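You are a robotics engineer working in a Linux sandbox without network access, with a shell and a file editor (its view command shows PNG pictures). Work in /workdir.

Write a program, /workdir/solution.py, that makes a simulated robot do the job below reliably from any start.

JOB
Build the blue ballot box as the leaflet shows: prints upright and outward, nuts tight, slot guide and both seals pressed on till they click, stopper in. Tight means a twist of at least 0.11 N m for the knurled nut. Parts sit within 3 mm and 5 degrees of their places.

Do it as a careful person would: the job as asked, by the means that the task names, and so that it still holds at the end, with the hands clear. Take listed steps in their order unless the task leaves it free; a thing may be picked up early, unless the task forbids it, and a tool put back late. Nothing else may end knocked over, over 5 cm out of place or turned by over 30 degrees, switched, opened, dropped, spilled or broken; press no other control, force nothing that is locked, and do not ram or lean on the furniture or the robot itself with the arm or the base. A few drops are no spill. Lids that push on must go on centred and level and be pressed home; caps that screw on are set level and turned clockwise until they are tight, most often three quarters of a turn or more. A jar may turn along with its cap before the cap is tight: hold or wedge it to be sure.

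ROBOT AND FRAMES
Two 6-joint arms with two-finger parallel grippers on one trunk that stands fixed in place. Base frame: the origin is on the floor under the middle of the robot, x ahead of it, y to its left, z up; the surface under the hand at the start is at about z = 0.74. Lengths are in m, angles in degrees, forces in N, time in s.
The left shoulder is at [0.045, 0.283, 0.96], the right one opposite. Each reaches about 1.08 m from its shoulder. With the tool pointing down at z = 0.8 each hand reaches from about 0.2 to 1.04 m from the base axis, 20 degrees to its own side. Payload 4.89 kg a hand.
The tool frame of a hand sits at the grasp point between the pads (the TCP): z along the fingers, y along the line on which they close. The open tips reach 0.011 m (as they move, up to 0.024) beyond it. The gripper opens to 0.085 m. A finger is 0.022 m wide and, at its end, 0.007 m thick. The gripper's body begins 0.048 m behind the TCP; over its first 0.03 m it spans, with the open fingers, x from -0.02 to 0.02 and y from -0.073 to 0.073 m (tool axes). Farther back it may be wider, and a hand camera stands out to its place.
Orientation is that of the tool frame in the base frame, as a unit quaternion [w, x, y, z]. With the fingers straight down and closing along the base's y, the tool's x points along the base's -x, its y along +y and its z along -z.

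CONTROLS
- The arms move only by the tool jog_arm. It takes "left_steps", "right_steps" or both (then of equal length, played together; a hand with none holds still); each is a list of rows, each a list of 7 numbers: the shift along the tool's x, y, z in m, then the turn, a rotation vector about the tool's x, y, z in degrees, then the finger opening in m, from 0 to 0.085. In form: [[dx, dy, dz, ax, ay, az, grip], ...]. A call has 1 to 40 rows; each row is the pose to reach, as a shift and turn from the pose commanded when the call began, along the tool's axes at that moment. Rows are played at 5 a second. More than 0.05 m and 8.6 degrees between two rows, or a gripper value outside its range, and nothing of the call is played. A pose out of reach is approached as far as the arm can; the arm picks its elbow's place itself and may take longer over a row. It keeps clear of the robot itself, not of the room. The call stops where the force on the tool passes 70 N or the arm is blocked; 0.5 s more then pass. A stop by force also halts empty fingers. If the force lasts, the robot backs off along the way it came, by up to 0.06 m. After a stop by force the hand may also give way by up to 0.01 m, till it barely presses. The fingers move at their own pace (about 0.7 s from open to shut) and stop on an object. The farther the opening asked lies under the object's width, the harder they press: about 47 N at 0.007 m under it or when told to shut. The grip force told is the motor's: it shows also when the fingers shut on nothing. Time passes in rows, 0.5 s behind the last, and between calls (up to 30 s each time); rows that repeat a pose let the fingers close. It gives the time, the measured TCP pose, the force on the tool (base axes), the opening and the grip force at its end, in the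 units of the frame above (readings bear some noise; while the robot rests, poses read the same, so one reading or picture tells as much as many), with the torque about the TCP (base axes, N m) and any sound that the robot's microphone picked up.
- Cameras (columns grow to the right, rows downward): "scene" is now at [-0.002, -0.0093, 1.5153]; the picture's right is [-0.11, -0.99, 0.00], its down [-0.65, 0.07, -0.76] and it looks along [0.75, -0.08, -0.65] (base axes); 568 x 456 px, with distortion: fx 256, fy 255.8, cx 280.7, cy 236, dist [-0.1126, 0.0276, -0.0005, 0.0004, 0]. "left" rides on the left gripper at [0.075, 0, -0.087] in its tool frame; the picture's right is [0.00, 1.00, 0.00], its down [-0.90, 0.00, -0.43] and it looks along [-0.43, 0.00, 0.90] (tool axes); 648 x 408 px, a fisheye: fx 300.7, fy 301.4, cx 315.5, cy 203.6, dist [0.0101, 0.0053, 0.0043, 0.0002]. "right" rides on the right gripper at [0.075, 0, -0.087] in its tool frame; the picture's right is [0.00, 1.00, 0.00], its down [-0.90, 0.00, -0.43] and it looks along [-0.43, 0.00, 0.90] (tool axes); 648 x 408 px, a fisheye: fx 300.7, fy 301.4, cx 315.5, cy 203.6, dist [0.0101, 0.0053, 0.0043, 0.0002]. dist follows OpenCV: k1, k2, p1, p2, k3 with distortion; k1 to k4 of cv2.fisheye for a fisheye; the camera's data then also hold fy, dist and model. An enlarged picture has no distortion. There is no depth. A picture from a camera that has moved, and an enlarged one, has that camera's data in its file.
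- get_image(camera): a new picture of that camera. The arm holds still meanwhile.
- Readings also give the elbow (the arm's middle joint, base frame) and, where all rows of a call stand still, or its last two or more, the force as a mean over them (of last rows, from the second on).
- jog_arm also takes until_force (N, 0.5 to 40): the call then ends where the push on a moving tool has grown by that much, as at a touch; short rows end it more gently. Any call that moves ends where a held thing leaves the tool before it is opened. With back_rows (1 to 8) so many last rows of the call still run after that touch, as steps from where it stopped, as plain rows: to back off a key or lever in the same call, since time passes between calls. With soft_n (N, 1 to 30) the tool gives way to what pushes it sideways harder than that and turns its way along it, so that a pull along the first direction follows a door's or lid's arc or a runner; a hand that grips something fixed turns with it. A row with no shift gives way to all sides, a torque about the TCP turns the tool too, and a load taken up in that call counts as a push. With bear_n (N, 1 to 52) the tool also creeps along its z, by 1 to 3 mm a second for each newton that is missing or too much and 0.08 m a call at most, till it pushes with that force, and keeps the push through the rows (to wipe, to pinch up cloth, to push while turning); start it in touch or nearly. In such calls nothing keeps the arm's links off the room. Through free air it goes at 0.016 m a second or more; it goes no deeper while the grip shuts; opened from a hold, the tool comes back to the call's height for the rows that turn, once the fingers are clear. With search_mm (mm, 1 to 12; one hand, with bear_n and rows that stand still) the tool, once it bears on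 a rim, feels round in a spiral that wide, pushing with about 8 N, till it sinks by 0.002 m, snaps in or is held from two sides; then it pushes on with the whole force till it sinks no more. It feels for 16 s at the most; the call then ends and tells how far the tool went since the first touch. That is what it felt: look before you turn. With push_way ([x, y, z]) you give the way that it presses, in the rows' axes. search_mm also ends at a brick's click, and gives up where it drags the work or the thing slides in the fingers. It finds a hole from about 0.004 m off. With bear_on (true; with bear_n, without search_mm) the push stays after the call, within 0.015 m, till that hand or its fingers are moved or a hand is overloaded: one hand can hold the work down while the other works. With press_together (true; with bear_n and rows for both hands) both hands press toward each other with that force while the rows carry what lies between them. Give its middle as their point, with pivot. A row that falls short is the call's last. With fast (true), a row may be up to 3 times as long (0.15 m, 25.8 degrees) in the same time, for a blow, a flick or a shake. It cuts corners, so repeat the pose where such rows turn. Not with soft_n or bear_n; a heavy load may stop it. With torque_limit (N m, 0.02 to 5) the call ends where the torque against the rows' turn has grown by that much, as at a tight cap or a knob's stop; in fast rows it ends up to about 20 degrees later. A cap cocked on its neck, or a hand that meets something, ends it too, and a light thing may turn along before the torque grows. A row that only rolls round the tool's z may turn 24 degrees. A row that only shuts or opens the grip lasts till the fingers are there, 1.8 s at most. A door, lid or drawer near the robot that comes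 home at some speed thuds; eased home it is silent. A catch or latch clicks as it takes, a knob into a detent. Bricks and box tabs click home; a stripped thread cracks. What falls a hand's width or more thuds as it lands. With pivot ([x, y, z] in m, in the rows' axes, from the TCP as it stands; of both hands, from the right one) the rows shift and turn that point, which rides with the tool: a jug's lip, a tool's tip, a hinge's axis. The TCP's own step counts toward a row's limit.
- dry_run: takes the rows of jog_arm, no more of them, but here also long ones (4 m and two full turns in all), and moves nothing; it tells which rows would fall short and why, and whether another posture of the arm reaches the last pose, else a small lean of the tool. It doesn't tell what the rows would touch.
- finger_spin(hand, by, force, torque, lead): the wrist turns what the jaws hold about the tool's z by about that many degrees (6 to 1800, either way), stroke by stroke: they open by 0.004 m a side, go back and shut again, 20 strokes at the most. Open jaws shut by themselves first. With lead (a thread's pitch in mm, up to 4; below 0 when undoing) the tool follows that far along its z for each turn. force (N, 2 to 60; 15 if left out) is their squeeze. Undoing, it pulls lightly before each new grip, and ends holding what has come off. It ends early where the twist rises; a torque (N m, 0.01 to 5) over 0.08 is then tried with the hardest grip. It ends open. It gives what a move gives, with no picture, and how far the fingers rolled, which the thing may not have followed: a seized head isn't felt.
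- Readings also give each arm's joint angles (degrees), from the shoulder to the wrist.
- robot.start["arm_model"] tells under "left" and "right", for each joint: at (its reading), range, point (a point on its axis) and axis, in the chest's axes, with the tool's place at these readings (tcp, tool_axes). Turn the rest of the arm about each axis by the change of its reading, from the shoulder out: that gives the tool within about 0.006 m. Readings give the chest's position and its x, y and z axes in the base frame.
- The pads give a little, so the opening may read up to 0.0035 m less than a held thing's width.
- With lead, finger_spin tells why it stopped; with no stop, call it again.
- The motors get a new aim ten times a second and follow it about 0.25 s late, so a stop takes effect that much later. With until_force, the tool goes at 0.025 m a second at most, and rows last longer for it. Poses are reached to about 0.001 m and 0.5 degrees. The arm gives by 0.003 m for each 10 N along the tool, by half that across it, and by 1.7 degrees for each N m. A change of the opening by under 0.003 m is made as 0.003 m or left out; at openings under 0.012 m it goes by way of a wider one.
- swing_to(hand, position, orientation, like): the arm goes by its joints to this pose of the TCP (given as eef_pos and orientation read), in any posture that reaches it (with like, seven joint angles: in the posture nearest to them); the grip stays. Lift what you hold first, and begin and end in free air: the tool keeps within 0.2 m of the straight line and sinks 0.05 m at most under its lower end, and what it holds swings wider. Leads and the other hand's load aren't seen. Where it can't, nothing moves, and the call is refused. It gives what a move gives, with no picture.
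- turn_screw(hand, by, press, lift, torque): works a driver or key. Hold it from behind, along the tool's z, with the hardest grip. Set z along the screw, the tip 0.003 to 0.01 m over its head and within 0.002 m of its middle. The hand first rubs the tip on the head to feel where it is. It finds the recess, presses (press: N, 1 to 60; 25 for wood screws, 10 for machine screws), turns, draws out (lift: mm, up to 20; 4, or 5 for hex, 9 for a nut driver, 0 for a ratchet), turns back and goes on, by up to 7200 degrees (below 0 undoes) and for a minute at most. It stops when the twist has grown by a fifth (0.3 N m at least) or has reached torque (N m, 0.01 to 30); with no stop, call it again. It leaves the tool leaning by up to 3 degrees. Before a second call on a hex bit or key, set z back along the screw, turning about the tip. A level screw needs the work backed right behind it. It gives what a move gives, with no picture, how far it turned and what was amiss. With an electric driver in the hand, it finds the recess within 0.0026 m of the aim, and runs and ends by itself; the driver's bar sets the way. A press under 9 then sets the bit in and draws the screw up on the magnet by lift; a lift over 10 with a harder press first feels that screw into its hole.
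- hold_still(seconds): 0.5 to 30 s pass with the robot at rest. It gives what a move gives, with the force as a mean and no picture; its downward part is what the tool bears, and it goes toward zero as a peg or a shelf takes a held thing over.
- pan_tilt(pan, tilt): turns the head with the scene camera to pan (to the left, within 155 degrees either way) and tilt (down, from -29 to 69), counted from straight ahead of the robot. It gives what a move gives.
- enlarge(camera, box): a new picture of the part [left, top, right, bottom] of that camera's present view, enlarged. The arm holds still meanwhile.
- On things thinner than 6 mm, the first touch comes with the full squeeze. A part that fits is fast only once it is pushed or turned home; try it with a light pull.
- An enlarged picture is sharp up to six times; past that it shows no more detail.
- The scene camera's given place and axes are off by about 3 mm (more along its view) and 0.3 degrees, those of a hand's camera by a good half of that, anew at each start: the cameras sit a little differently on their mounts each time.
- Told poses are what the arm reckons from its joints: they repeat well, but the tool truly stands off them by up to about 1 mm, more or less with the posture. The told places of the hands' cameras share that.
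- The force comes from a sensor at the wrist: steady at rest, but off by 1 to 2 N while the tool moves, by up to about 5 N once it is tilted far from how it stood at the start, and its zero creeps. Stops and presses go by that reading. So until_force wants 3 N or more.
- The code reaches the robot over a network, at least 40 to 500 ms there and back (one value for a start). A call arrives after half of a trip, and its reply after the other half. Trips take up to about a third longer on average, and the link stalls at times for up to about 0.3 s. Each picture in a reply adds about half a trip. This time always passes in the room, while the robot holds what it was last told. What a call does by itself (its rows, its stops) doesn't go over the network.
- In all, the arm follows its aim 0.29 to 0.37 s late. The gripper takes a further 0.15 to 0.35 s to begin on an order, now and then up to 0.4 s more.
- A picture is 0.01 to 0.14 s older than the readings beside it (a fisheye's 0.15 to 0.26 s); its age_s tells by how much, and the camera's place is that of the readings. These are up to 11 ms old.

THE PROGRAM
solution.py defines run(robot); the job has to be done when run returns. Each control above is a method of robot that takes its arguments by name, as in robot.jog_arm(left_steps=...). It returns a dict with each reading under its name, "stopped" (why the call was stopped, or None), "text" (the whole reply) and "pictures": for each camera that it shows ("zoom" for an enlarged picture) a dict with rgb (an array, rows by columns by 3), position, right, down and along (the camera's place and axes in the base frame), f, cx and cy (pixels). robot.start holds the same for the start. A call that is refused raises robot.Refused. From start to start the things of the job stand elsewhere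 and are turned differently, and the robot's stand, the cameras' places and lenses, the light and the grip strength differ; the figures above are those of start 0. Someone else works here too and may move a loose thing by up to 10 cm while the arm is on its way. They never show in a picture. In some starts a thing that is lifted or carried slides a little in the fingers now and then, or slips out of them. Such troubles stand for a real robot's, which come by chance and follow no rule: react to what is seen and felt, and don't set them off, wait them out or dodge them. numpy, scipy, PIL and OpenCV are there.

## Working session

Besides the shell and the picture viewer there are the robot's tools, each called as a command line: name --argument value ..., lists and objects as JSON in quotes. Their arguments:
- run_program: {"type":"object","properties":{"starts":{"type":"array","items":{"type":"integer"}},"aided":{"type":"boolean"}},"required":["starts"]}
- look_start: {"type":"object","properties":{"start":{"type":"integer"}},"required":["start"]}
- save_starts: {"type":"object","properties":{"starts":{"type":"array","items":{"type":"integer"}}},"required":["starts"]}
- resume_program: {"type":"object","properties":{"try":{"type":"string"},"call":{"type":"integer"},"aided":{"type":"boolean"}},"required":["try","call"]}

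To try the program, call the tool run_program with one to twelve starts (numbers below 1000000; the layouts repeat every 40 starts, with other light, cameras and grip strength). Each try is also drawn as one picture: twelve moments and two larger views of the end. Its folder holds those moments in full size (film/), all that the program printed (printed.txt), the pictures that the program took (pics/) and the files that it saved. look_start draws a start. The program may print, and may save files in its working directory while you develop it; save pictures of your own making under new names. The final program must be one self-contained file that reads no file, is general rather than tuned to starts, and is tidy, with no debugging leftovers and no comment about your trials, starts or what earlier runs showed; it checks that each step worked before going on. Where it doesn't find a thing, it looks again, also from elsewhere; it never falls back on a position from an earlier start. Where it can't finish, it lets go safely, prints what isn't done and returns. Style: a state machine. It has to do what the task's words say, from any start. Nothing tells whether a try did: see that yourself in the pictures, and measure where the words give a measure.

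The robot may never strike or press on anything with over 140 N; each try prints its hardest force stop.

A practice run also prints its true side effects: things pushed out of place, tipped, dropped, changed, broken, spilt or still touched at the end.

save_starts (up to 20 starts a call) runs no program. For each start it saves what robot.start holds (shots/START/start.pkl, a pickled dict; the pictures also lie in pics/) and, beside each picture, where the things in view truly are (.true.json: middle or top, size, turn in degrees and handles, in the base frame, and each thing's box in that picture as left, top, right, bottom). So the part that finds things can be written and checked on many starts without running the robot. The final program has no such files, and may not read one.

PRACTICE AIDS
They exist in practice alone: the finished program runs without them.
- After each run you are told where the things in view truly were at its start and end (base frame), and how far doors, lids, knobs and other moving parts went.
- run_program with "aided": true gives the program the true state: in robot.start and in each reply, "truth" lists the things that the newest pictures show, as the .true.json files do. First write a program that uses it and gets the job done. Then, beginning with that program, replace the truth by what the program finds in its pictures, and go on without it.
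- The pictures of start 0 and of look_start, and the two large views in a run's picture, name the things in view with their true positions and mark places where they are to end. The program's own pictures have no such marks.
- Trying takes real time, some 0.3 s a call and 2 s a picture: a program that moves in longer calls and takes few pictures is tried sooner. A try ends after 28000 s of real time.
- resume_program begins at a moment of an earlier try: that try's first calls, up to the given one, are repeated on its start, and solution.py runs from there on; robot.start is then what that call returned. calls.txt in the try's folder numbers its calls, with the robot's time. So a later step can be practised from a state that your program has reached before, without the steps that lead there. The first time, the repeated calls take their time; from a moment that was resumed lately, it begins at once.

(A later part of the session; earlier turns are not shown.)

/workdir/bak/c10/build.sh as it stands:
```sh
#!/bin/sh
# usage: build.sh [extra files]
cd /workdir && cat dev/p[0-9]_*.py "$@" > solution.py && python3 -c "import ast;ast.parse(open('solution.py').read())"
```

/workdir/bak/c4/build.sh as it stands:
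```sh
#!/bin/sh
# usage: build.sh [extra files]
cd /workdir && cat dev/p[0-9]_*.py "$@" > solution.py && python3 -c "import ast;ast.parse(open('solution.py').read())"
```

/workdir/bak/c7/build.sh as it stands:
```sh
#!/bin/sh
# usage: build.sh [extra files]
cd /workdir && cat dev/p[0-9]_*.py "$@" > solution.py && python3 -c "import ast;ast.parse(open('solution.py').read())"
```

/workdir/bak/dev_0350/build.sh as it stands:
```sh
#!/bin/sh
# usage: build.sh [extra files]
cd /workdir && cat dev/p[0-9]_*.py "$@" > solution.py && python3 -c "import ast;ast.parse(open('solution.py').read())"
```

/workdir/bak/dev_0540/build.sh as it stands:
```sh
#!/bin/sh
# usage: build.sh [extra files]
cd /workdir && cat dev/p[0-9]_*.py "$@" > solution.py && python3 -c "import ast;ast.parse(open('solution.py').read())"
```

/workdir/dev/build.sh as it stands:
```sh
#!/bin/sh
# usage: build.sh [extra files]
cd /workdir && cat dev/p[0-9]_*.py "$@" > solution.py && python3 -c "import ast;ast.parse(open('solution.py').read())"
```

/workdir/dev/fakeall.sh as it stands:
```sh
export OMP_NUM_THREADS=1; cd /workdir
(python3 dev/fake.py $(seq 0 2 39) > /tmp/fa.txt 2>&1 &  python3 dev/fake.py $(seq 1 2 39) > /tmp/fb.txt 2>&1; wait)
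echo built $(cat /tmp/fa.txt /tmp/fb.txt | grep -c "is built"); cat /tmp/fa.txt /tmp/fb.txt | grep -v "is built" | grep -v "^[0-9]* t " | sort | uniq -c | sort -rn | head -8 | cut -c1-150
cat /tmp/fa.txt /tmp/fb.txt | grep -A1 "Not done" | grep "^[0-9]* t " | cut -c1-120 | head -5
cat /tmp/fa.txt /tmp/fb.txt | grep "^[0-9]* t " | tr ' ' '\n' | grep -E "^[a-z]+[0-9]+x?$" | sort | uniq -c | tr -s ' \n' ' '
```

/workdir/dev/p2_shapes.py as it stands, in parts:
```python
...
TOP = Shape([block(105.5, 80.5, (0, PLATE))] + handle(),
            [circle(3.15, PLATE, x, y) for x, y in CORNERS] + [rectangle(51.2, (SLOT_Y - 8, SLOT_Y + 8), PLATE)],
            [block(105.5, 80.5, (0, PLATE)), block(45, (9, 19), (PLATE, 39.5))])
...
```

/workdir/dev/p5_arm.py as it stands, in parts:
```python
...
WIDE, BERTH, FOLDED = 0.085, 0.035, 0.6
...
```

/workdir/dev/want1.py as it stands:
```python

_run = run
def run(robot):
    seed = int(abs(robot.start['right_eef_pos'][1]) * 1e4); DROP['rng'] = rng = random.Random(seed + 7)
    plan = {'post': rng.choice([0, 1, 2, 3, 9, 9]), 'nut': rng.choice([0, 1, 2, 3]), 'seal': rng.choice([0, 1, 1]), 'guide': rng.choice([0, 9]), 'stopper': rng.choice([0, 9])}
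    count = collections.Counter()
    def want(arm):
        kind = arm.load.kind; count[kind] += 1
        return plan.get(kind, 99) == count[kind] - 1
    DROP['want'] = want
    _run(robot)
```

resume_program --try "044_start5018" --call 180

```text
start 5018: the program ran to its end; ended at 680 s after 110 calls; force stops 0; side effects: none; picture: runs/048_start5018/film.png
truly, at the start (base frame, m): ballot box base middle [0.852, -0.137, 0.816], turned -34.0 degrees; corner post middle [0.645, 0.109, 0.805], turned -81.0 degrees; corner post middle [0.654, 0.054, 0.805], turned -81.0 degrees; corner post middle [0.662, -0.002, 0.805], turned -81.0 degrees; corner post middle [0.671, -0.057, 0.805], turned -81.0 degrees; window panel middle [0.812, 0.133, 0.803], turned -87.0 degrees; window panel middle [0.848, 0.135, 0.803], turned -87.0 degrees; printed panel middle [0.884, 0.138, 0.803], turned -87.0 degrees; printed panel middle [0.92, 0.14, 0.803], turned -87.0 degrees; ballot box top plate middle [0.94, -0.398, 0.76], turned -85.0 degrees; slot stopper middle [0.755, -0.62, 0.754], turned -50.0 degrees; slot guide middle [0.657, -0.162, 0.749], turned -131.0 degrees; knurled nut middle [0.674, -0.497, 0.747], turned -4.0 degrees; red seal middle [0.697, -0.318, 0.748], turned 95.0 degrees; knurled nut middle [0.657, -0.585, 0.747], turned -140.0 degrees; red seal middle [0.747, -0.399, 0.748], turned 116.0 degrees
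truly, at the end (base frame, m): ballot box base middle [0.793, -0.172, 0.816], turned -33.0 degrees; corner post middle [0.753, -0.068, 0.805], turned -33.0 degrees; corner post middle [0.833, -0.275, 0.805], turned -122.0 degrees; corner post middle [0.904, -0.166, 0.805], turned -36.0 degrees; corner post middle [0.682, -0.177, 0.805], turned -123.0 degrees; window panel middle [0.717, -0.123, 0.805], turned -123.0 degrees; window panel middle [0.868, -0.22, 0.805], turned 57.0 degrees; printed panel middle [0.828, -0.117, 0.805], turned 147.0 degrees; printed panel middle [0.758, -0.226, 0.805], turned -33.0 degrees; ballot box top plate middle [0.94, -0.398, 0.76], turned -85.0 degrees; slot stopper middle [0.755, -0.62, 0.754], turned -50.0 degrees; slot guide middle [0.667, -0.721, 0.749], turned 139.0 degrees; knurled nut middle [0.674, -0.497, 0.747], turned -4.0 degrees; red seal middle [0.697, -0.318, 0.748], turned 95.0 degrees; knurled nut middle [0.657, -0.585, 0.747], turned -140.0 degrees; red seal middle [0.747, -0.399, 0.748], turned 116.0 degrees
 290  680.2 end wall 636 cpu 36
```

```bash
cd /workdir && mkdir -p bak/c14 && cp dev/p[0-9]_*.py bak/c14/ && dev/build.sh && ls runs/042_start4024 runs/035_start3011 | head -30; grep -l "Not done" runs/*/printed.txt | while read f; do echo "$f: $(grep -E 'is to be seen' $f | head -1)"; done; for r in 042_start4024 035_start3011; do grep -B8 -A3 "has left the" runs/$r/trace.txt | cut -c1-130; done
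```

```text
runs/035_start3011:
calls.txt
cp.pkl
film
film.png
log00.pkl
log01.pkl
log02.pkl
log03.pkl
log04.pkl
log05.pkl
pics
printed.txt
solution.py
texts.txt
trace.txt

runs/042_start4024:
calls.txt
cp.pkl
film
film.png
log00.pkl
log01.pkl
log02.pkl
log03.pkl
log04.pkl
log05.pkl
pics
printed.txt
runs/022_start36/printed.txt: 
runs/022_start39/printed.txt: SURVEY: no rack is to be seen
runs/022_start7/printed.txt: 
runs/022_start8/printed.txt: 
runs/023_start40/printed.txt: RECOVER: no post is to be seen
runs/023_start47/printed.txt: 
runs/023_start48/printed.txt: 
runs/023_start57/printed.txt: 
runs/023_start64/printed.txt: 
runs/023_start66/printed.txt: 
runs/023_start69/printed.txt: 
runs/023_start79/printed.txt: 
runs/024_start90/printed.txt: RECOVER: no stopper is to be seen
runs/024_start92/printed.txt: POSTS: no post is to be seen
runs/024_start93/printed.txt: RECOVER: no seal is to be seen
runs/024_start96/printed.txt: 
runs/024_start98/printed.txt: 
runs/026_start100/printed.txt: RECOVER: no nut is to be seen
runs/026_start102/printed.txt: 
runs/026_start103/printed.txt: 
runs/026_start104/printed.txt: 
runs/026_start105/printed.txt: 
runs/026_start118/printed.txt: 
runs/027_start140/printed.txt: RECOVER: no printed is to be seen
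runs/027_start141/printed.txt: RECOVER: no post is to be seen
runs/027_start142/printed.txt: RECOVER: no seal is to be seen
runs/027_start143/printed.txt: 
runs/027_start144/printed.txt: 
runs/027_start158/printed.txt: RECOVER: no post is to be seen
runs/029_start143/printed.txt: 
runs/030_start143/printed.txt: 
runs/032_start1015/printed.txt: RECOVER: no printed is to be seen
runs/032_start1016/printed.txt: 
runs/032_start1017/printed.txt: 
runs/032_start1019/printed.txt: 
runs/032_start1021/printed.txt: 
runs/032_start1022/printed.txt: PANELS: no printed is to be seen
runs/032_start1025/printed.txt: 
runs/035_start3011/printed.txt: RECOVER: no nut is to be seen
runs/036_start3013/printed.txt: 
runs/036_start3016/printed.txt: RECOVER: no nut is to be seen
runs/036_start3022/printed.txt: NUTS: no nut is to be seen
runs/037_start3013/printed.txt: 
runs/038_start3013/printed.txt: 
runs/040_start3022/printed.txt: 
runs/042_start4024/printed.txt: RECOVER: no seal is to be seen
runs/042_start4027/printed.txt: 
runs/044_start5018/printed.txt: 
runs/044_start5024/printed.txt: RECOVER: no printed is to be seen
runs/044_start5027/printed.txt: 
runs/044_start5030/printed.txt: RECOVER: no window is to be seen
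 497 1259.9    see v132 nut [0.79, 0.8] [ 0.2 -0.4 -0.6] [ 0. -0.  0.]
 499 1276.0      ! right stopped: the twist at the wrist rose to the torque asked for [-0.1  0.  -0.7] z 0.8922 gap 0.0296
 501 1279.4   screw_down -> 0.8973 -0.1459 0.8640 yaw -1.31 lean 0.00
 501 1279.4 == NUTS wall 2335 cpu 262
 501 1279.4 == SEALS wall 2335 cpu 262
 501 1279.4   stand_by right seal at 0.6470 -0.4014 0.7400 yaw 45.01 lean 0.01 tilt 0 spare 14
 505 1286.7    see v133 seal [0.97] [ 0.1 -0.8  0.6] [ 0.  -0.1  0. ]
 507 1292.9   pinch -> gap 0.0160
 509 1298.1 TROUBLE the seal has left the fingers | check_load < arrive < travel < go < align < fit < fit_next < step
 509 1298.1 == RECOVER wall 2352 cpu 263
 510 1299.7      ! right heard: thud, thud, thud, thud [ 0.3  0.  -0.3] z 0.9431 gap 0.0195
 511 1301.5      ! right heard: thud [ 0.1 -0.3 -0.6] z 1.0130 gap 0.0195
 324  777.2    see v87 nut [0.78, 0.78] [-0.1 -0.  -0.7] [-0. -0. -0.]
 326  793.7      ! right stopped: the twist at the wrist rose to the torque asked for [ 0.4 -0.4  0.3] z 0.8922 gap 0.0284
 328  796.9   screw_down -> 0.8845 -0.3522 0.8638 yaw -4.89 lean 0.00
 328  796.9 == NUTS wall 1301 cpu 123
 328  796.9   stand_by right nut at 0.6967 -0.2046 0.7401 yaw 0.00 lean 0.00 tilt 10 spare 14
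 330  800.7    see v88 nut [0.8, 0.79] [ 0.2 -0.4 -0.3] [-0.  0.  0.]
 332  808.0   pinch -> gap 0.0183
 334  812.0      ! right heard: thud; row 8 (right hand): the held thing left the tool [ 0.  -0.6  0.4] z 0.9347 gap 0.0
 334  812.0 TROUBLE the nut has left the fingers | check_load < arrive < travel < go < align < fit < fit_next < step
 334  812.0 == RECOVER wall 1316 cpu 124
 335  813.3      ! right heard: thud, thud [ 0.  -0.4  0.7] z 0.9349 gap 0.0127
 336  815.2   find_again nut
```

View /workdir/runs/042_start4024/film.png

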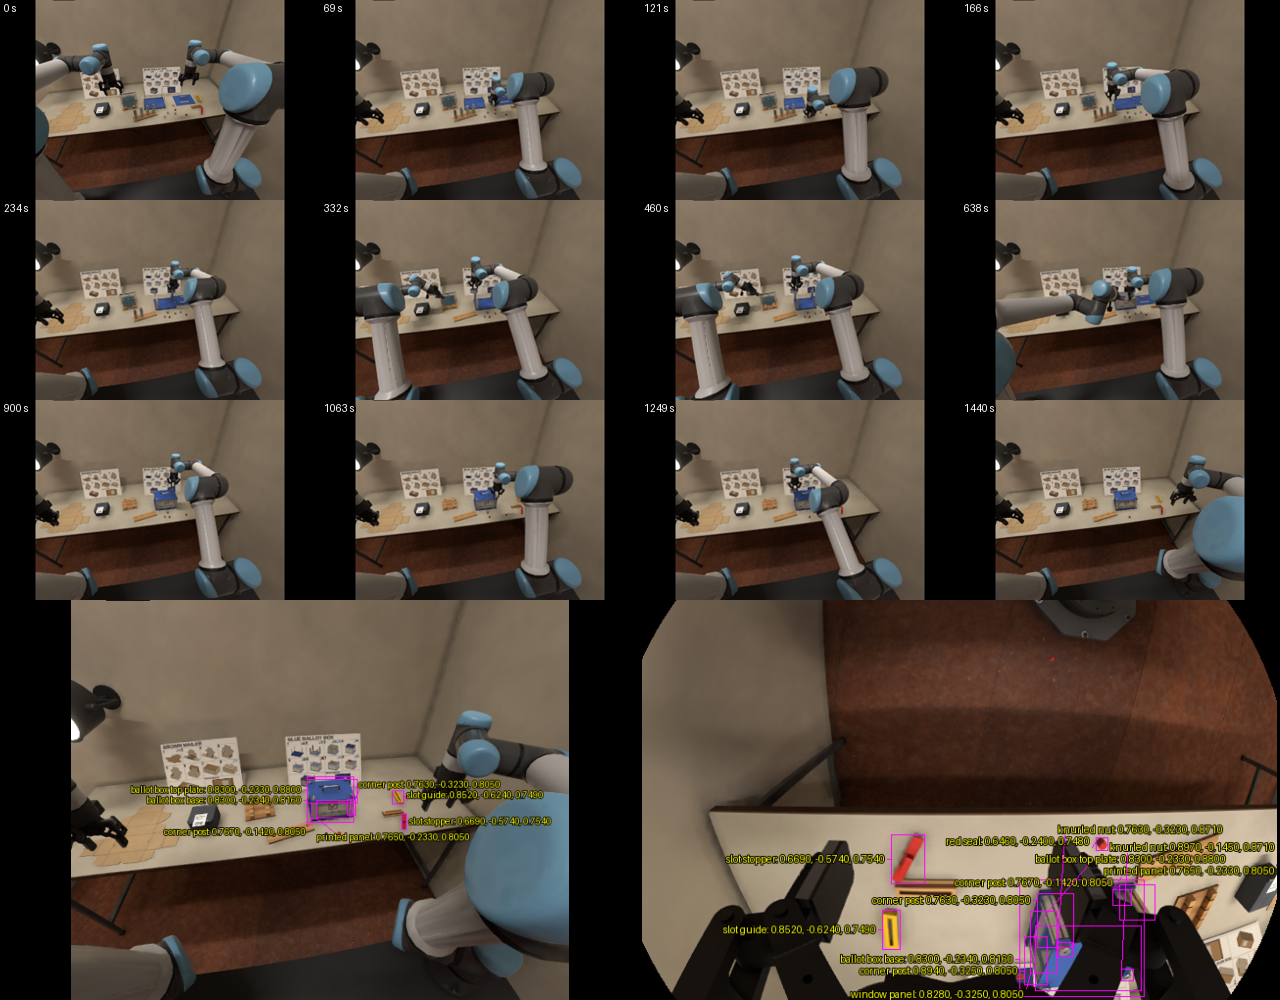

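```bash
cd /workdir && export OMP_NUM_THREADS=1
timeout 570 sh dev/fakeall.sh | tail -3; dev/build.sh dev/debug.py dev/drops.py dev/want1.py && echo ok
```

```text
built 40
 1 guide30 2 nut15 19 nut20 12 nut30 8 post20 2 post30 1 printed50 8 rack15 6 seal20 3 seal30 1 stopper30 1 stopper45 4 top12 1 top20 1 top24 ok
```

run_program --starts '[5001,5004,5007,5010,5013,5016,5019,5022,5025,5028,5031,5034]'

```text
start 5001: the program ran to its end; ended at 995 s after 253 calls; force stops 0; side effects: bu post1 on the floor; picture: runs/049_start5001/film.png
truly, at the start (base frame, m): ballot box base middle [0.878, -0.181, 0.816], turned 65.0 degrees; corner post middle [0.723, 0.221, 0.805], turned -81.0 degrees; corner post middle [0.732, 0.166, 0.805], turned -81.0 degrees; corner post middle [0.741, 0.111, 0.805], turned -81.0 degrees; corner post middle [0.749, 0.055, 0.805], turned -81.0 degrees; window panel middle [0.846, 0.06, 0.803], turned -91.0 degrees; window panel middle [0.882, 0.059, 0.803], turned -91.0 degrees; printed panel middle [0.918, 0.059, 0.803], turned -91.0 degrees; printed panel middle [0.954, 0.058, 0.803], turned -91.0 degrees; ballot box top plate middle [0.977, -0.486, 0.76], turned -75.0 degrees; slot stopper middle [0.71, -0.667, 0.754], turned 71.0 degrees; slot guide middle [0.782, -0.423, 0.749], turned 180.0 degrees; knurled nut middle [0.705, -0.142, 0.747], turned -156.0 degrees; red seal middle [0.717, -0.271, 0.748], turned 67.0 degrees; knurled nut middle [0.714, -0.488, 0.747], turned 47.0 degrees; red seal middle [0.886, -0.674, 0.748], turned 69.0 degrees
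truly, at the end (base frame, m): ballot box base middle [0.819, -0.262, 0.816], turned 65.0 degrees; corner post middle [0.723, 0.221, 0.805], turned -81.0 degrees; corner post middle [-0.786, -0.11, 0.011], turned 12.0 degrees; corner post middle [0.84, -0.371, 0.805], turned -115.0 degrees; corner post middle [0.798, -0.153, 0.805], turned -115.0 degrees; window panel middle [0.846, 0.06, 0.803], turned -91.0 degrees; window panel middle [0.882, 0.059, 0.803], turned -91.0 degrees; printed panel middle [0.918, 0.059, 0.803], turned -91.0 degrees; printed panel middle [0.954, 0.058, 0.803], turned -91.0 degrees; ballot box top plate middle [0.977, -0.486, 0.76], turned -75.0 degrees; slot stopper middle [0.71, -0.667, 0.754], turned 71.0 degrees; slot guide middle [0.801, -0.719, 0.749], turned 135.0 degrees; knurled nut middle [0.705, -0.142, 0.747], turned -156.0 degrees; red seal middle [0.697, -0.279, 0.748], turned 67.0 degrees; knurled nut middle [0.714, -0.488, 0.747], turned 47.0 degrees; red seal middle [0.886, -0.674, 0.748], turned 69.0 degrees
POSTS: the post has left the fingers
POSTS: the post has left the fingers
RECOVER: no post is to be seen
Not done: 2 x post, 2 x window, 2 x printed, 1 x top, 4 x nut, 2 x seal, 1 x guide, 1 x stopper
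 253  994.5 end wall 1787 cpu 510

start 5004: the program ran to its end; ended at 1680 s after 649 calls; force stops 0; side effects: none; picture: runs/049_start5004/film.png
truly, at the start (base frame, m): ballot box base middle [0.873, -0.125, 0.816], turned -82.0 degrees; corner post middle [0.692, 0.156, 0.805], turned -97.0 degrees; corner post middle [0.685, 0.1, 0.805], turned -97.0 degrees; corner post middle [0.678, 0.044, 0.805], turned -97.0 degrees; corner post middle [0.672, -0.011, 0.805], turned -97.0 degrees; window panel middle [0.789, 0.163, 0.803], turned -109.0 degrees; window panel middle [0.823, 0.151, 0.803], turned -109.0 degrees; printed panel middle [0.857, 0.14, 0.803], turned -109.0 degrees; printed panel middle [0.891, 0.128, 0.803], turned -109.0 degrees; ballot box top plate middle [0.991, -0.499, 0.76], turned 112.0 degrees; slot stopper middle [0.806, -0.429, 0.754], turned -66.0 degrees; slot guide middle [0.735, -0.285, 0.749], turned 8.0 degrees; knurled nut middle [0.682, -0.492, 0.747], turned 166.0 degrees; red seal middle [0.832, -0.278, 0.748], turned 150.0 degrees; knurled nut middle [0.628, -0.35, 0.747], turned 24.0 degrees; red seal middle [0.627, -0.606, 0.748], turned 108.0 degrees
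truly, at the end (base frame, m): ballot box base middle [0.8, -0.148, 0.816], turned -82.0 degrees; corner post middle [0.851, -0.049, 0.805], turned -83.0 degrees; corner post middle [0.748, -0.245, 0.805], turned -82.0 degrees; corner post middle [0.877, -0.227, 0.805], turned 8.0 degrees; corner post middle [0.723, -0.067, 0.805], turned -80.0 degrees; window panel middle [0.787, -0.058, 0.805], turned -171.0 degrees; window panel middle [0.812, -0.236, 0.805], turned -172.0 degrees; printed panel middle [0.864, -0.138, 0.805], turned 98.0 degrees; printed panel middle [0.736, -0.156, 0.805], turned -82.0 degrees; ballot box top plate middle [0.8, -0.147, 0.88], turned 98.0 degrees; slot stopper middle [0.832, -0.142, 0.88], turned 99.0 degrees; slot guide middle [0.831, -0.143, 0.867], turned -81.0 degrees; knurled nut middle [0.877, -0.228, 0.871], turned 149.0 degrees; red seal middle [0.877, -0.228, 0.89], turned 68.0 degrees; knurled nut middle [0.723, -0.068, 0.871], turned 9.0 degrees; red seal middle [0.723, -0.068, 0.89], turned 154.0 degrees
POSTS: the post has left the fingers
NUTS: the nut has left the fingers
SEALS: the seal has left the fingers
The ballot box is built.
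 649 1680.2 end wall 2782 cpu 275

start 5007: the program ran to its end; ended at 1261 s after 400 calls; force stops 0; side effects: bu nut1 on the floor; picture: runs/049_start5007/film.png
truly, at the start (base frame, m): ballot box base middle [0.893, -0.092, 0.816], turned -85.0 degrees; corner post middle [0.696, 0.172, 0.805], turned -92.0 degrees; corner post middle [0.694, 0.116, 0.805], turned -92.0 degrees; corner post middle [0.692, 0.06, 0.805], turned -92.0 degrees; corner post middle [0.69, 0.004, 0.805], turned -92.0 degrees; window panel middle [0.811, 0.149, 0.803], turned -75.0 degrees; window panel middle [0.846, 0.159, 0.803], turned -75.0 degrees; printed panel middle [0.88, 0.168, 0.803], turned -75.0 degrees; printed panel middle [0.915, 0.178, 0.803], turned -75.0 degrees; ballot box top plate middle [0.955, -0.407, 0.76], turned 1.0 degrees; slot stopper middle [0.781, -0.455, 0.761], turned -70.0 degrees; slot guide middle [0.708, -0.156, 0.749], turned -43.0 degrees; knurled nut middle [0.691, -0.075, 0.747], turned -109.0 degrees; red seal middle [0.682, -0.526, 0.748], turned -150.0 degrees; knurled nut middle [0.734, -0.274, 0.747], turned -19.0 degrees; red seal middle [0.807, -0.357, 0.748], turned 143.0 degrees
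truly, at the end (base frame, m): ballot box base middle [0.798, -0.139, 0.816], turned -85.0 degrees; corner post middle [0.855, -0.043, 0.805], turned 94.0 degrees; corner post middle [0.741, -0.234, 0.805], turned -86.0 degrees; corner post middle [0.87, -0.222, 0.805], turned -85.0 degrees; corner post middle [0.726, -0.055, 0.805], turned -87.0 degrees; window panel middle [0.805, -0.228, 0.805], turned -175.0 degrees; printed panel middle [0.862, -0.133, 0.805], turned 95.0 degrees; printed panel middle [0.734, -0.144, 0.805], turned -85.0 degrees; ballot box top plate middle [0.797, -0.138, 0.88], turned 95.0 degrees; slot stopper middle [0.781, -0.455, 0.761], turned -70.0 degrees; slot guide middle [0.709, -0.719, 0.749], turned -43.0 degrees; knurled nut middle [0.927, -0.28, 0.747], turned -157.0 degrees; red seal middle [0.682, -0.526, 0.748], turned -150.0 degrees; knurled nut middle [-0.768, -0.568, 0.009], turned -58.0 degrees; red seal middle [0.807, -0.357, 0.748], turned 143.0 degrees; knurled nut middle [0.745, -0.332, 0.747], turned 121.0 degrees
POSTS: the post has left the fingers
NUTS: the nut has left the fingers
RECOVER: no nut is to be seen
Not done: 4 x nut, 2 x seal, 1 x guide, 1 x stopper
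 400 1261.3 end wall 2017 cpu 418

start 5010: the program ran to its end; ended at 1902 s after 688 calls; force stops 0; side effects: none; picture: runs/049_start5010/film.png
truly, at the start (base frame, m): ballot box base middle [0.809, -0.184, 0.816], turned -60.0 degrees; corner post middle [0.713, 0.176, 0.805], turned -93.0 degrees; corner post middle [0.709, 0.12, 0.805], turned -93.0 degrees; corner post middle [0.706, 0.064, 0.805], turned -93.0 degrees; corner post middle [0.703, 0.008, 0.805], turned -93.0 degrees; window panel middle [0.824, 0.079, 0.803], turned -99.0 degrees; window panel middle [0.86, 0.073, 0.803], turned -99.0 degrees; printed panel middle [0.896, 0.067, 0.803], turned -99.0 degrees; printed panel middle [0.931, 0.062, 0.803], turned -99.0 degrees; ballot box top plate middle [0.879, -0.529, 0.76], turned 93.0 degrees; slot stopper middle [0.703, -0.705, 0.754], turned 62.0 degrees; slot guide middle [0.642, -0.112, 0.749], turned -84.0 degrees; knurled nut middle [0.796, -0.376, 0.747], turned -158.0 degrees; red seal middle [0.679, -0.485, 0.748], turned 29.0 degrees; knurled nut middle [0.642, -0.393, 0.747], turned -173.0 degrees; red seal middle [0.697, -0.429, 0.748], turned 55.0 degrees
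truly, at the end (base frame, m): ballot box base middle [0.802, -0.205, 0.816], turned -60.0 degrees; corner post middle [0.813, -0.094, 0.805], turned -60.0 degrees; corner post middle [0.791, -0.315, 0.805], turned -60.0 degrees; corner post middle [0.904, -0.25, 0.805], turned -60.0 degrees; corner post middle [0.701, -0.159, 0.805], turned -61.0 degrees; window panel middle [0.758, -0.126, 0.805], turned -150.0 degrees; window panel middle [0.848, -0.282, 0.805], turned -150.0 degrees; printed panel middle [0.859, -0.171, 0.805], turned 120.0 degrees; printed panel middle [0.746, -0.238, 0.805], turned -60.0 degrees; ballot box top plate middle [0.802, -0.204, 0.88], turned 120.0 degrees; slot stopper middle [0.831, -0.188, 0.88], turned 120.0 degrees; slot guide middle [0.83, -0.188, 0.867], turned 120.0 degrees; knurled nut middle [0.791, -0.315, 0.871], turned -149.0 degrees; red seal middle [0.701, -0.159, 0.89], turned 59.0 degrees; knurled nut middle [0.701, -0.159, 0.871], turned -165.0 degrees; red seal middle [0.903, -0.25, 0.89], turned -106.0 degrees
TOP: the top has left the fingers
NUTS: the nut has left the fingers
SEALS: the seal has left the fingers
STOPPER: the stopper sticks on its way down
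The ballot box is built.
 688 1901.5 end wall 3161 cpu 357

start 5013: the program ran to its end; ended at 1353 s after 483 calls; force stops 1, the hardest at 70 N; side effects: bu nut3 on the floor; picture: runs/049_start5013/film.png
truly, at the start (base frame, m): ballot box base middle [0.838, -0.249, 0.816], turned -178.0 degrees; corner post middle [0.707, 0.08, 0.805], turned -89.0 degrees; corner post middle [0.707, 0.024, 0.805], turned -89.0 degrees; corner post middle [0.708, -0.032, 0.805], turned -89.0 degrees; corner post middle [0.709, -0.088, 0.805], turned -89.0 degrees; window panel middle [0.832, -0.038, 0.803], turned -76.0 degrees; window panel middle [0.867, -0.029, 0.803], turned -76.0 degrees; printed panel middle [0.902, -0.02, 0.803], turned -76.0 degrees; printed panel middle [0.937, -0.011, 0.803], turned -76.0 degrees; ballot box top plate middle [0.926, -0.574, 0.76], turned -96.0 degrees; slot stopper middle [0.728, -0.562, 0.754], turned 107.0 degrees; slot guide middle [0.794, -0.51, 0.749], turned -85.0 degrees; knurled nut middle [0.703, -0.704, 0.747], turned 56.0 degrees; red seal middle [0.71, -0.471, 0.748], turned -85.0 degrees; knurled nut middle [0.954, -0.397, 0.747], turned -97.0 degrees; red seal middle [0.762, -0.396, 0.748], turned 2.0 degrees
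truly, at the end (base frame, m): ballot box base middle [0.816, -0.25, 0.816], turned -164.0 degrees; corner post middle [0.921, -0.288, 0.805], turned -75.0 degrees; corner post middle [0.712, -0.212, 0.805], turned -74.0 degrees; corner post middle [0.747, -0.337, 0.805], turned 18.0 degrees; corner post middle [0.885, -0.163, 0.805], turned -74.0 degrees; window panel middle [0.903, -0.225, 0.805], turned 106.0 degrees; window panel middle [0.73, -0.275, 0.805], turned 106.0 degrees; printed panel middle [0.834, -0.311, 0.805], turned 16.0 degrees; printed panel middle [0.798, -0.187, 0.805], turned -164.0 degrees; ballot box top plate middle [0.817, -0.25, 0.88], turned 16.0 degrees; slot stopper middle [0.728, -0.562, 0.754], turned 107.0 degrees; slot guide middle [0.794, -0.51, 0.749], turned -85.0 degrees; knurled nut middle [0.747, -0.337, 0.871], turned 42.0 degrees; red seal middle [0.71, -0.471, 0.748], turned -85.0 degrees; knurled nut middle [0.857, -0.719, 0.747], turned 128.0 degrees; red seal middle [0.762, -0.396, 0.748], turned 2.0 degrees
POSTS: the post has left the fingers
NUTS: the top isn't where it was
RECOVER: the nut has left the fingers
RECOVER: the right hand was held up on its way
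NUTS: list index out of range
RECOVER: the nut has left the fingers
NUTS: list index out of range
NUTS: list index out of range
NUTS: list index out of range
Not done: 1 x top, 2 x nut, 2 x seal, 1 x guide, 1 x stopper
 483 1353.3 end wall 2397 cpu 400

start 5016: the program ran to its end; ended at 1805 s after 682 calls; force stops 0; side effects: none; picture: runs/049_start5016/film.png
truly, at the start (base frame, m): ballot box base middle [0.872, -0.18, 0.816], turned -101.0 degrees; corner post middle [0.642, 0.062, 0.805], turned -76.0 degrees; corner post middle [0.656, 0.008, 0.805], turned -76.0 degrees; corner post middle [0.669, -0.047, 0.805], turned -76.0 degrees; corner post middle [0.683, -0.101, 0.805], turned -76.0 degrees; window panel middle [0.809, 0.041, 0.803], turned -64.0 degrees; window panel middle [0.841, 0.057, 0.803], turned -64.0 degrees; printed panel middle [0.874, 0.073, 0.803], turned -64.0 degrees; printed panel middle [0.906, 0.089, 0.803], turned -64.0 degrees; ballot box top plate middle [0.991, -0.476, 0.76], turned 113.0 degrees; slot stopper middle [0.638, -0.514, 0.754], turned -144.0 degrees; slot guide middle [0.693, -0.382, 0.749], turned -91.0 degrees; knurled nut middle [0.732, -0.249, 0.747], turned -155.0 degrees; red seal middle [0.652, -0.331, 0.748], turned 32.0 degrees; knurled nut middle [0.702, -0.186, 0.747], turned 110.0 degrees; red seal middle [0.649, -0.676, 0.748], turned 48.0 degrees
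truly, at the end (base frame, m): ballot box base middle [0.809, -0.218, 0.816], turned -102.0 degrees; corner post middle [0.892, -0.144, 0.805], turned -102.0 degrees; corner post middle [0.726, -0.292, 0.805], turned -103.0 degrees; corner post middle [0.854, -0.32, 0.805], turned -12.0 degrees; corner post middle [0.765, -0.116, 0.805], turned -104.0 degrees; window panel middle [0.829, -0.131, 0.805], turned 168.0 degrees; window panel middle [0.79, -0.307, 0.805], turned 168.0 degrees; printed panel middle [0.873, -0.233, 0.805], turned 78.0 degrees; printed panel middle [0.745, -0.204, 0.805], turned -102.0 degrees; ballot box top plate middle [0.809, -0.219, 0.88], turned -102.0 degrees; slot stopper middle [0.778, -0.212, 0.88], turned 78.0 degrees; slot guide middle [0.778, -0.212, 0.867], turned -102.0 degrees; knurled nut middle [0.727, -0.292, 0.871], turned 176.0 degrees; red seal middle [0.765, -0.116, 0.89], turned 64.0 degrees; knurled nut middle [0.892, -0.144, 0.871], turned 68.0 degrees; red seal middle [0.854, -0.319, 0.89], turned 2.0 degrees
POSTS: the post has left the fingers
NUTS: the nut has left the fingers
SEALS: the seal has left the fingers
GUIDE: the guide has left the fingers
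STOPPER: the stopper has left the fingers
STOPPER: the fingers missed the stopper
The ballot box is built.
 682 1805.1 end wall 2982 cpu 408

start 5019: the program ran to its end; ended at 2156 s after 716 calls; force stops 0; side effects: none; picture: runs/049_start5019/film.png
truly, at the start (base frame, m): ballot box base middle [0.813, -0.142, 0.816], turned -92.0 degrees; corner post middle [0.72, 0.245, 0.805], turned -94.0 degrees; corner post middle [0.716, 0.189, 0.805], turned -94.0 degrees; corner post middle [0.712, 0.133, 0.805], turned -94.0 degrees; corner post middle [0.708, 0.078, 0.805], turned -94.0 degrees; window panel middle [0.827, 0.14, 0.803], turned -62.0 degrees; window panel middle [0.859, 0.157, 0.803], turned -62.0 degrees; printed panel middle [0.891, 0.173, 0.803], turned -62.0 degrees; printed panel middle [0.923, 0.19, 0.803], turned -62.0 degrees; ballot box top plate middle [0.861, -0.395, 0.76], turned -93.0 degrees; slot stopper middle [0.883, -0.545, 0.754], turned -169.0 degrees; slot guide middle [0.679, -0.359, 0.749], turned -92.0 degrees; knurled nut middle [0.69, -0.203, 0.747], turned -27.0 degrees; red seal middle [0.733, -0.347, 0.748], turned -32.0 degrees; knurled nut middle [0.653, -0.053, 0.747], turned 59.0 degrees; red seal middle [0.682, -0.527, 0.748], turned -121.0 degrees
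truly, at the end (base frame, m): ballot box base middle [0.797, -0.165, 0.816], turned -92.0 degrees; corner post middle [0.865, -0.077, 0.805], turned -2.0 degrees; corner post middle [0.73, -0.253, 0.805], turned -92.0 degrees; corner post middle [0.86, -0.256, 0.805], turned -89.0 degrees; corner post middle [0.735, -0.073, 0.805], turned -92.0 degrees; window panel middle [0.8, -0.075, 0.805], turned 178.0 degrees; window panel middle [0.795, -0.254, 0.805], turned 178.0 degrees; printed panel middle [0.862, -0.167, 0.805], turned 88.0 degrees; printed panel middle [0.733, -0.162, 0.805], turned -92.0 degrees; ballot box top plate middle [0.798, -0.165, 0.88], turned 89.0 degrees; slot stopper middle [0.83, -0.165, 0.88], turned -91.0 degrees; slot guide middle [0.83, -0.165, 0.867], turned 89.0 degrees; knurled nut middle [0.86, -0.256, 0.871], turned -52.0 degrees; red seal middle [0.86, -0.256, 0.89], turned -166.0 degrees; knurled nut middle [0.73, -0.253, 0.871], turned -24.0 degrees; red seal middle [0.735, -0.073, 0.89], turned -31.0 degrees
TOP: the top has left the fingers
TOP: the top has left the fingers
NUTS: the nut has left the fingers
SEALS: the seal isn't where it was
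SEALS: the seal has left the fingers
STOPPER: the stopper has left the fingers
The ballot box is built.
 716 2156.0 end wall 3307 cpu 423

start 5022: the program ran to its end; ended at 1626 s after 635 calls; force stops 0; side effects: none; picture: runs/049_start5022/film.png
truly, at the start (base frame, m): ballot box base middle [0.783, -0.104, 0.816], turned -97.0 degrees; corner post middle [0.651, 0.241, 0.805], turned -82.0 degrees; corner post middle [0.659, 0.186, 0.805], turned -82.0 degrees; corner post middle [0.666, 0.13, 0.805], turned -82.0 degrees; corner post middle [0.674, 0.075, 0.805], turned -82.0 degrees; window panel middle [0.797, 0.121, 0.803], turned -85.0 degrees; window panel middle [0.833, 0.124, 0.803], turned -85.0 degrees; printed panel middle [0.868, 0.127, 0.803], turned -85.0 degrees; printed panel middle [0.904, 0.13, 0.803], turned -85.0 degrees; ballot box top plate middle [0.915, -0.411, 0.76], turned -96.0 degrees; slot stopper middle [0.768, -0.614, 0.754], turned 145.0 degrees; slot guide middle [0.78, -0.311, 0.749], turned -99.0 degrees; knurled nut middle [0.732, -0.382, 0.747], turned 5.0 degrees; red seal middle [0.648, -0.165, 0.748], turned 23.0 degrees; knurled nut middle [0.683, -0.569, 0.747], turned 91.0 degrees; red seal middle [0.731, -0.689, 0.748], turned -60.0 degrees
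truly, at the end (base frame, m): ballot box base middle [0.77, -0.105, 0.816], turned -97.0 degrees; corner post middle [0.846, -0.024, 0.805], turned -96.0 degrees; corner post middle [0.694, -0.187, 0.805], turned -98.0 degrees; corner post middle [0.823, -0.203, 0.805], turned -97.0 degrees; corner post middle [0.717, -0.008, 0.805], turned -93.0 degrees; window panel middle [0.781, -0.015, 0.805], turned 173.0 degrees; window panel middle [0.759, -0.195, 0.805], turned 173.0 degrees; printed panel middle [0.835, -0.114, 0.805], turned 83.0 degrees; printed panel middle [0.707, -0.098, 0.805], turned -98.0 degrees; ballot box top plate middle [0.769, -0.106, 0.88], turned 83.0 degrees; slot stopper middle [0.768, -0.614, 0.754], turned 145.0 degrees; slot guide middle [0.78, -0.311, 0.749], turned -97.0 degrees; knurled nut middle [0.694, -0.186, 0.871], turned 11.0 degrees; red seal middle [0.717, -0.008, 0.89], turned 16.0 degrees; knurled nut middle [0.717, -0.008, 0.871], turned 73.0 degrees; knurled nut middle [0.846, -0.024, 0.871], turned -38.0 degrees
POSTS: the post has left the fingers
POSTS: the post has left the fingers
NUTS: the nut has left the fingers
SEALS: the fingers missed the seal
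SEALS: the seal has left the fingers
RECOVER: no seal is to be seen
Not done: 1 x seal, 1 x guide, 1 x stopper
 635 1626.0 end wall 2865 cpu 409

start 5025: the program ran to its end; ended at 1638 s after 614 calls; force stops 0; side effects: none; picture: runs/049_start5025/film.png
truly, at the start (base frame, m): ballot box base middle [0.788, -0.223, 0.816], turned -97.0 degrees; corner post middle [0.731, 0.139, 0.805], turned -100.0 degrees; corner post middle [0.721, 0.084, 0.805], turned -100.0 degrees; corner post middle [0.711, 0.029, 0.805], turned -100.0 degrees; corner post middle [0.701, -0.026, 0.805], turned -100.0 degrees; window panel middle [0.857, 0.019, 0.803], turned -62.0 degrees; window panel middle [0.888, 0.036, 0.803], turned -62.0 degrees; printed panel middle [0.92, 0.053, 0.803], turned -62.0 degrees; printed panel middle [0.952, 0.071, 0.803], turned -62.0 degrees; ballot box top plate middle [0.965, -0.591, 0.76], turned -16.0 degrees; slot stopper middle [0.829, -0.738, 0.754], turned 12.0 degrees; slot guide middle [0.97, -0.295, 0.749], turned 62.0 degrees; knurled nut middle [0.79, -0.376, 0.747], turned 86.0 degrees; red seal middle [0.731, -0.436, 0.748], turned 163.0 degrees; knurled nut middle [0.71, -0.597, 0.747], turned -171.0 degrees; red seal middle [0.728, -0.507, 0.748], turned -135.0 degrees
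truly, at the end (base frame, m): ballot box base middle [0.787, -0.223, 0.816], turned -97.0 degrees; corner post middle [0.863, -0.142, 0.805], turned -97.0 degrees; corner post middle [0.711, -0.303, 0.805], turned -98.0 degrees; corner post middle [0.84, -0.32, 0.805], turned -96.0 degrees; corner post middle [0.734, -0.125, 0.805], turned -98.0 degrees; window panel middle [0.8, -0.133, 0.805], turned 173.0 degrees; window panel middle [0.776, -0.312, 0.805], turned 172.0 degrees; printed panel middle [0.722, -0.214, 0.805], turned -97.0 degrees; ballot box top plate middle [0.788, -0.223, 0.88], turned 83.0 degrees; slot stopper middle [0.829, -0.738, 0.754], turned 12.0 degrees; slot guide middle [0.97, -0.295, 0.749], turned 62.0 degrees; knurled nut middle [0.863, -0.142, 0.871], turned 12.0 degrees; red seal middle [0.734, -0.125, 0.89], turned -159.0 degrees; knurled nut middle [0.711, -0.304, 0.871], turned 46.0 degrees; red seal middle [0.838, -0.53, 0.748], turned -104.0 degrees; knurled nut middle [0.734, -0.125, 0.871], turned -30.0 degrees
PANELS: the printed has left the fingers
TOP: the fingers missed the top
NUTS: the nut has left the fingers
SEALS: the seal has left the fingers
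RECOVER: no seal is to be seen
Not done: 1 x seal, 1 x guide, 1 x stopper
 614 1637.8 end wall 2702 cpu 373

start 5028: the program ran to its end; ended at 1832 s after 668 calls; force stops 0; side effects: none; picture: runs/049_start5028/film.png
truly, at the start (base frame, m): ballot box base middle [0.855, -0.183, 0.816], turned 175.0 degrees; corner post middle [0.652, 0.027, 0.805], turned -78.0 degrees; corner post middle [0.663, -0.028, 0.805], turned -78.0 degrees; corner post middle [0.675, -0.083, 0.805], turned -78.0 degrees; corner post middle [0.687, -0.137, 0.805], turned -78.0 degrees; window panel middle [0.808, 0.016, 0.803], turned -61.0 degrees; window panel middle [0.839, 0.033, 0.803], turned -61.0 degrees; printed panel middle [0.871, 0.051, 0.803], turned -61.0 degrees; printed panel middle [0.902, 0.068, 0.803], turned -61.0 degrees; ballot box top plate middle [0.982, -0.582, 0.76], turned -4.0 degrees; slot stopper middle [0.662, -0.706, 0.754], turned -79.0 degrees; slot guide middle [0.766, -0.397, 0.749], turned 74.0 degrees; knurled nut middle [0.693, -0.339, 0.747], turned -114.0 degrees; red seal middle [0.805, -0.733, 0.748], turned 91.0 degrees; knurled nut middle [0.858, -0.387, 0.747], turned 83.0 degrees; red seal middle [0.632, -0.349, 0.748], turned 95.0 degrees
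truly, at the end (base frame, m): ballot box base middle [0.808, -0.243, 0.816], turned 150.0 degrees; corner post middle [0.763, -0.141, 0.805], turned -120.0 degrees; corner post middle [0.853, -0.344, 0.805], turned -121.0 degrees; corner post middle [0.919, -0.232, 0.805], turned -120.0 degrees; corner post middle [0.697, -0.254, 0.805], turned -120.0 degrees; window panel middle [0.73, -0.197, 0.805], turned -120.0 degrees; window panel middle [0.887, -0.288, 0.805], turned -120.0 degrees; printed panel middle [0.841, -0.186, 0.805], turned 150.0 degrees; printed panel middle [0.776, -0.3, 0.805], turned -30.0 degrees; ballot box top plate middle [0.808, -0.242, 0.88], turned -30.0 degrees; slot stopper middle [0.814, -0.24, 0.873], turned -30.0 degrees; slot guide middle [0.791, -0.27, 0.867], turned -30.0 degrees; knurled nut middle [0.918, -0.232, 0.871], turned -174.0 degrees; red seal middle [0.918, -0.232, 0.89], turned 106.0 degrees; knurled nut middle [0.853, -0.344, 0.871], turned 8.0 degrees; red seal middle [0.697, -0.254, 0.89], turned 87.0 degrees
NUTS: the nut has left the fingers
SEALS: the seal has left the fingers
STOPPER: the stopper has left the fingers
STOPPER: no hand can get at the stopper
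STOPPER: no hand can get at the stopper
STOPPER: no hand can get at the stopper
STOPPER: no hand can get at the stopper
STOPPER: no hand can get at the stopper
STOPPER: no hand can get at the stopper
STOPPER: the fingers missed the stopper
Not done: 1 x stopper
 668 1831.9 end wall 3077 cpu 563

start 5031: the program ran to its end; ended at 1353 s after 328 calls; force stops 0; side effects: none; picture: runs/049_start5031/film.png
truly, at the start (base frame, m): ballot box base middle [0.798, -0.182, 0.816], turned 8.0 degrees; corner post middle [0.718, 0.172, 0.805], turned -87.0 degrees; corner post middle [0.721, 0.116, 0.805], turned -87.0 degrees; corner post middle [0.724, 0.06, 0.805], turned -87.0 degrees; corner post middle [0.726, 0.004, 0.805], turned -87.0 degrees; window panel middle [0.827, 0.059, 0.803], turned -71.0 degrees; window panel middle [0.861, 0.071, 0.803], turned -71.0 degrees; printed panel middle [0.895, 0.083, 0.803], turned -71.0 degrees; printed panel middle [0.929, 0.095, 0.803], turned -71.0 degrees; ballot box top plate middle [0.888, -0.479, 0.76], turned -86.0 degrees; slot stopper middle [0.823, -0.689, 0.754], turned -152.0 degrees; slot guide middle [0.742, -0.402, 0.749], turned -63.0 degrees; knurled nut middle [0.654, -0.023, 0.747], turned 170.0 degrees; red seal middle [0.661, -0.467, 0.748], turned 96.0 degrees; knurled nut middle [0.654, -0.405, 0.747], turned -144.0 degrees; red seal middle [0.662, -0.624, 0.748], turned 163.0 degrees
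truly, at the end (base frame, m): ballot box base middle [0.797, -0.182, 0.816], turned 22.0 degrees; corner post middle [0.905, -0.207, 0.805], turned -68.0 degrees; corner post middle [0.69, -0.156, 0.805], turned -68.0 degrees; corner post middle [0.738, -0.275, 0.805], turned -67.0 degrees; corner post middle [0.856, -0.087, 0.805], turned -68.0 degrees; window panel middle [0.88, -0.147, 0.805], turned 112.0 degrees; window panel middle [0.714, -0.215, 0.805], turned 112.0 degrees; printed panel middle [0.822, -0.241, 0.805], turned 22.0 degrees; printed panel middle [0.772, -0.121, 0.805], turned -158.0 degrees; ballot box top plate middle [0.798, -0.181, 0.88], turned 22.0 degrees; slot stopper middle [0.823, -0.689, 0.754], turned -152.0 degrees; slot guide middle [0.742, -0.402, 0.749], turned -63.0 degrees; knurled nut middle [0.654, -0.023, 0.747], turned 170.0 degrees; red seal middle [0.661, -0.467, 0.748], turned 96.0 degrees; knurled nut middle [0.183, -0.075, 0.055], turned -36.0 degrees; red seal middle [0.662, -0.624, 0.748], turned 163.0 degrees
NUTS: the nut has left the fingers
RECOVER: no nut is to be seen
Not done: 4 x nut, 2 x seal, 1 x guide, 1 x stopper
 328 1352.5 end wall 2503 cpu 590

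start 5034: the program ran to its end; ended at 1496 s after 622 calls; force stops 0; side effects: none; picture: runs/049_start5034/film.png
truly, at the start (base frame, m): ballot box base middle [0.785, -0.217, 0.816], turned -94.0 degrees; corner post middle [0.652, 0.159, 0.805], turned -88.0 degrees; corner post middle [0.654, 0.104, 0.805], turned -88.0 degrees; corner post middle [0.656, 0.048, 0.805], turned -88.0 degrees; corner post middle [0.657, -0.008, 0.805], turned -88.0 degrees; window panel middle [0.774, -0.012, 0.803], turned -78.0 degrees; window panel middle [0.809, -0.004, 0.803], turned -78.0 degrees; printed panel middle [0.845, 0.003, 0.803], turned -78.0 degrees; printed panel middle [0.88, 0.011, 0.803], turned -78.0 degrees; ballot box top plate middle [0.872, -0.511, 0.76], turned 90.0 degrees; slot stopper middle [0.659, -0.574, 0.754], turned 168.0 degrees; slot guide middle [0.706, -0.405, 0.749], turned 116.0 degrees; knurled nut middle [0.961, -0.334, 0.747], turned 80.0 degrees; red seal middle [0.605, -0.495, 0.748], turned 48.0 degrees; knurled nut middle [0.652, -0.261, 0.747], turned 177.0 degrees; red seal middle [0.628, -0.445, 0.748], turned 4.0 degrees
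truly, at the end (base frame, m): ballot box base middle [0.785, -0.218, 0.816], turned -95.0 degrees; corner post middle [0.713, -0.302, 0.805], turned -95.0 degrees; corner post middle [0.842, -0.313, 0.805], turned -94.0 degrees; corner post middle [0.727, -0.123, 0.805], turned -95.0 degrees; corner post middle [0.857, -0.134, 0.805], turned -95.0 degrees; window panel middle [0.793, -0.129, 0.805], turned 175.0 degrees; window panel middle [0.778, -0.308, 0.805], turned 175.0 degrees; printed panel middle [0.85, -0.223, 0.805], turned 85.0 degrees; printed panel middle [0.72, -0.212, 0.805], turned -95.0 degrees; ballot box top plate middle [0.784, -0.218, 0.88], turned -95.0 degrees; slot stopper middle [0.752, -0.215, 0.88], turned -95.0 degrees; slot guide middle [0.752, -0.215, 0.867], turned -95.0 degrees; knurled nut middle [0.712, -0.302, 0.871], turned 76.0 degrees; red seal middle [0.727, -0.123, 0.89], turned 88.0 degrees; knurled nut middle [0.857, -0.134, 0.871], turned 133.0 degrees; red seal middle [0.842, -0.313, 0.89], turned -31.0 degrees
POSTS: the post has left the fingers
NUTS: the nut has left the fingers
SEALS: the seal has left the fingers
STOPPER: the stopper has left the fingers
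The ballot box is built.
 622 1496.1 end wall 2600 cpu 280
```

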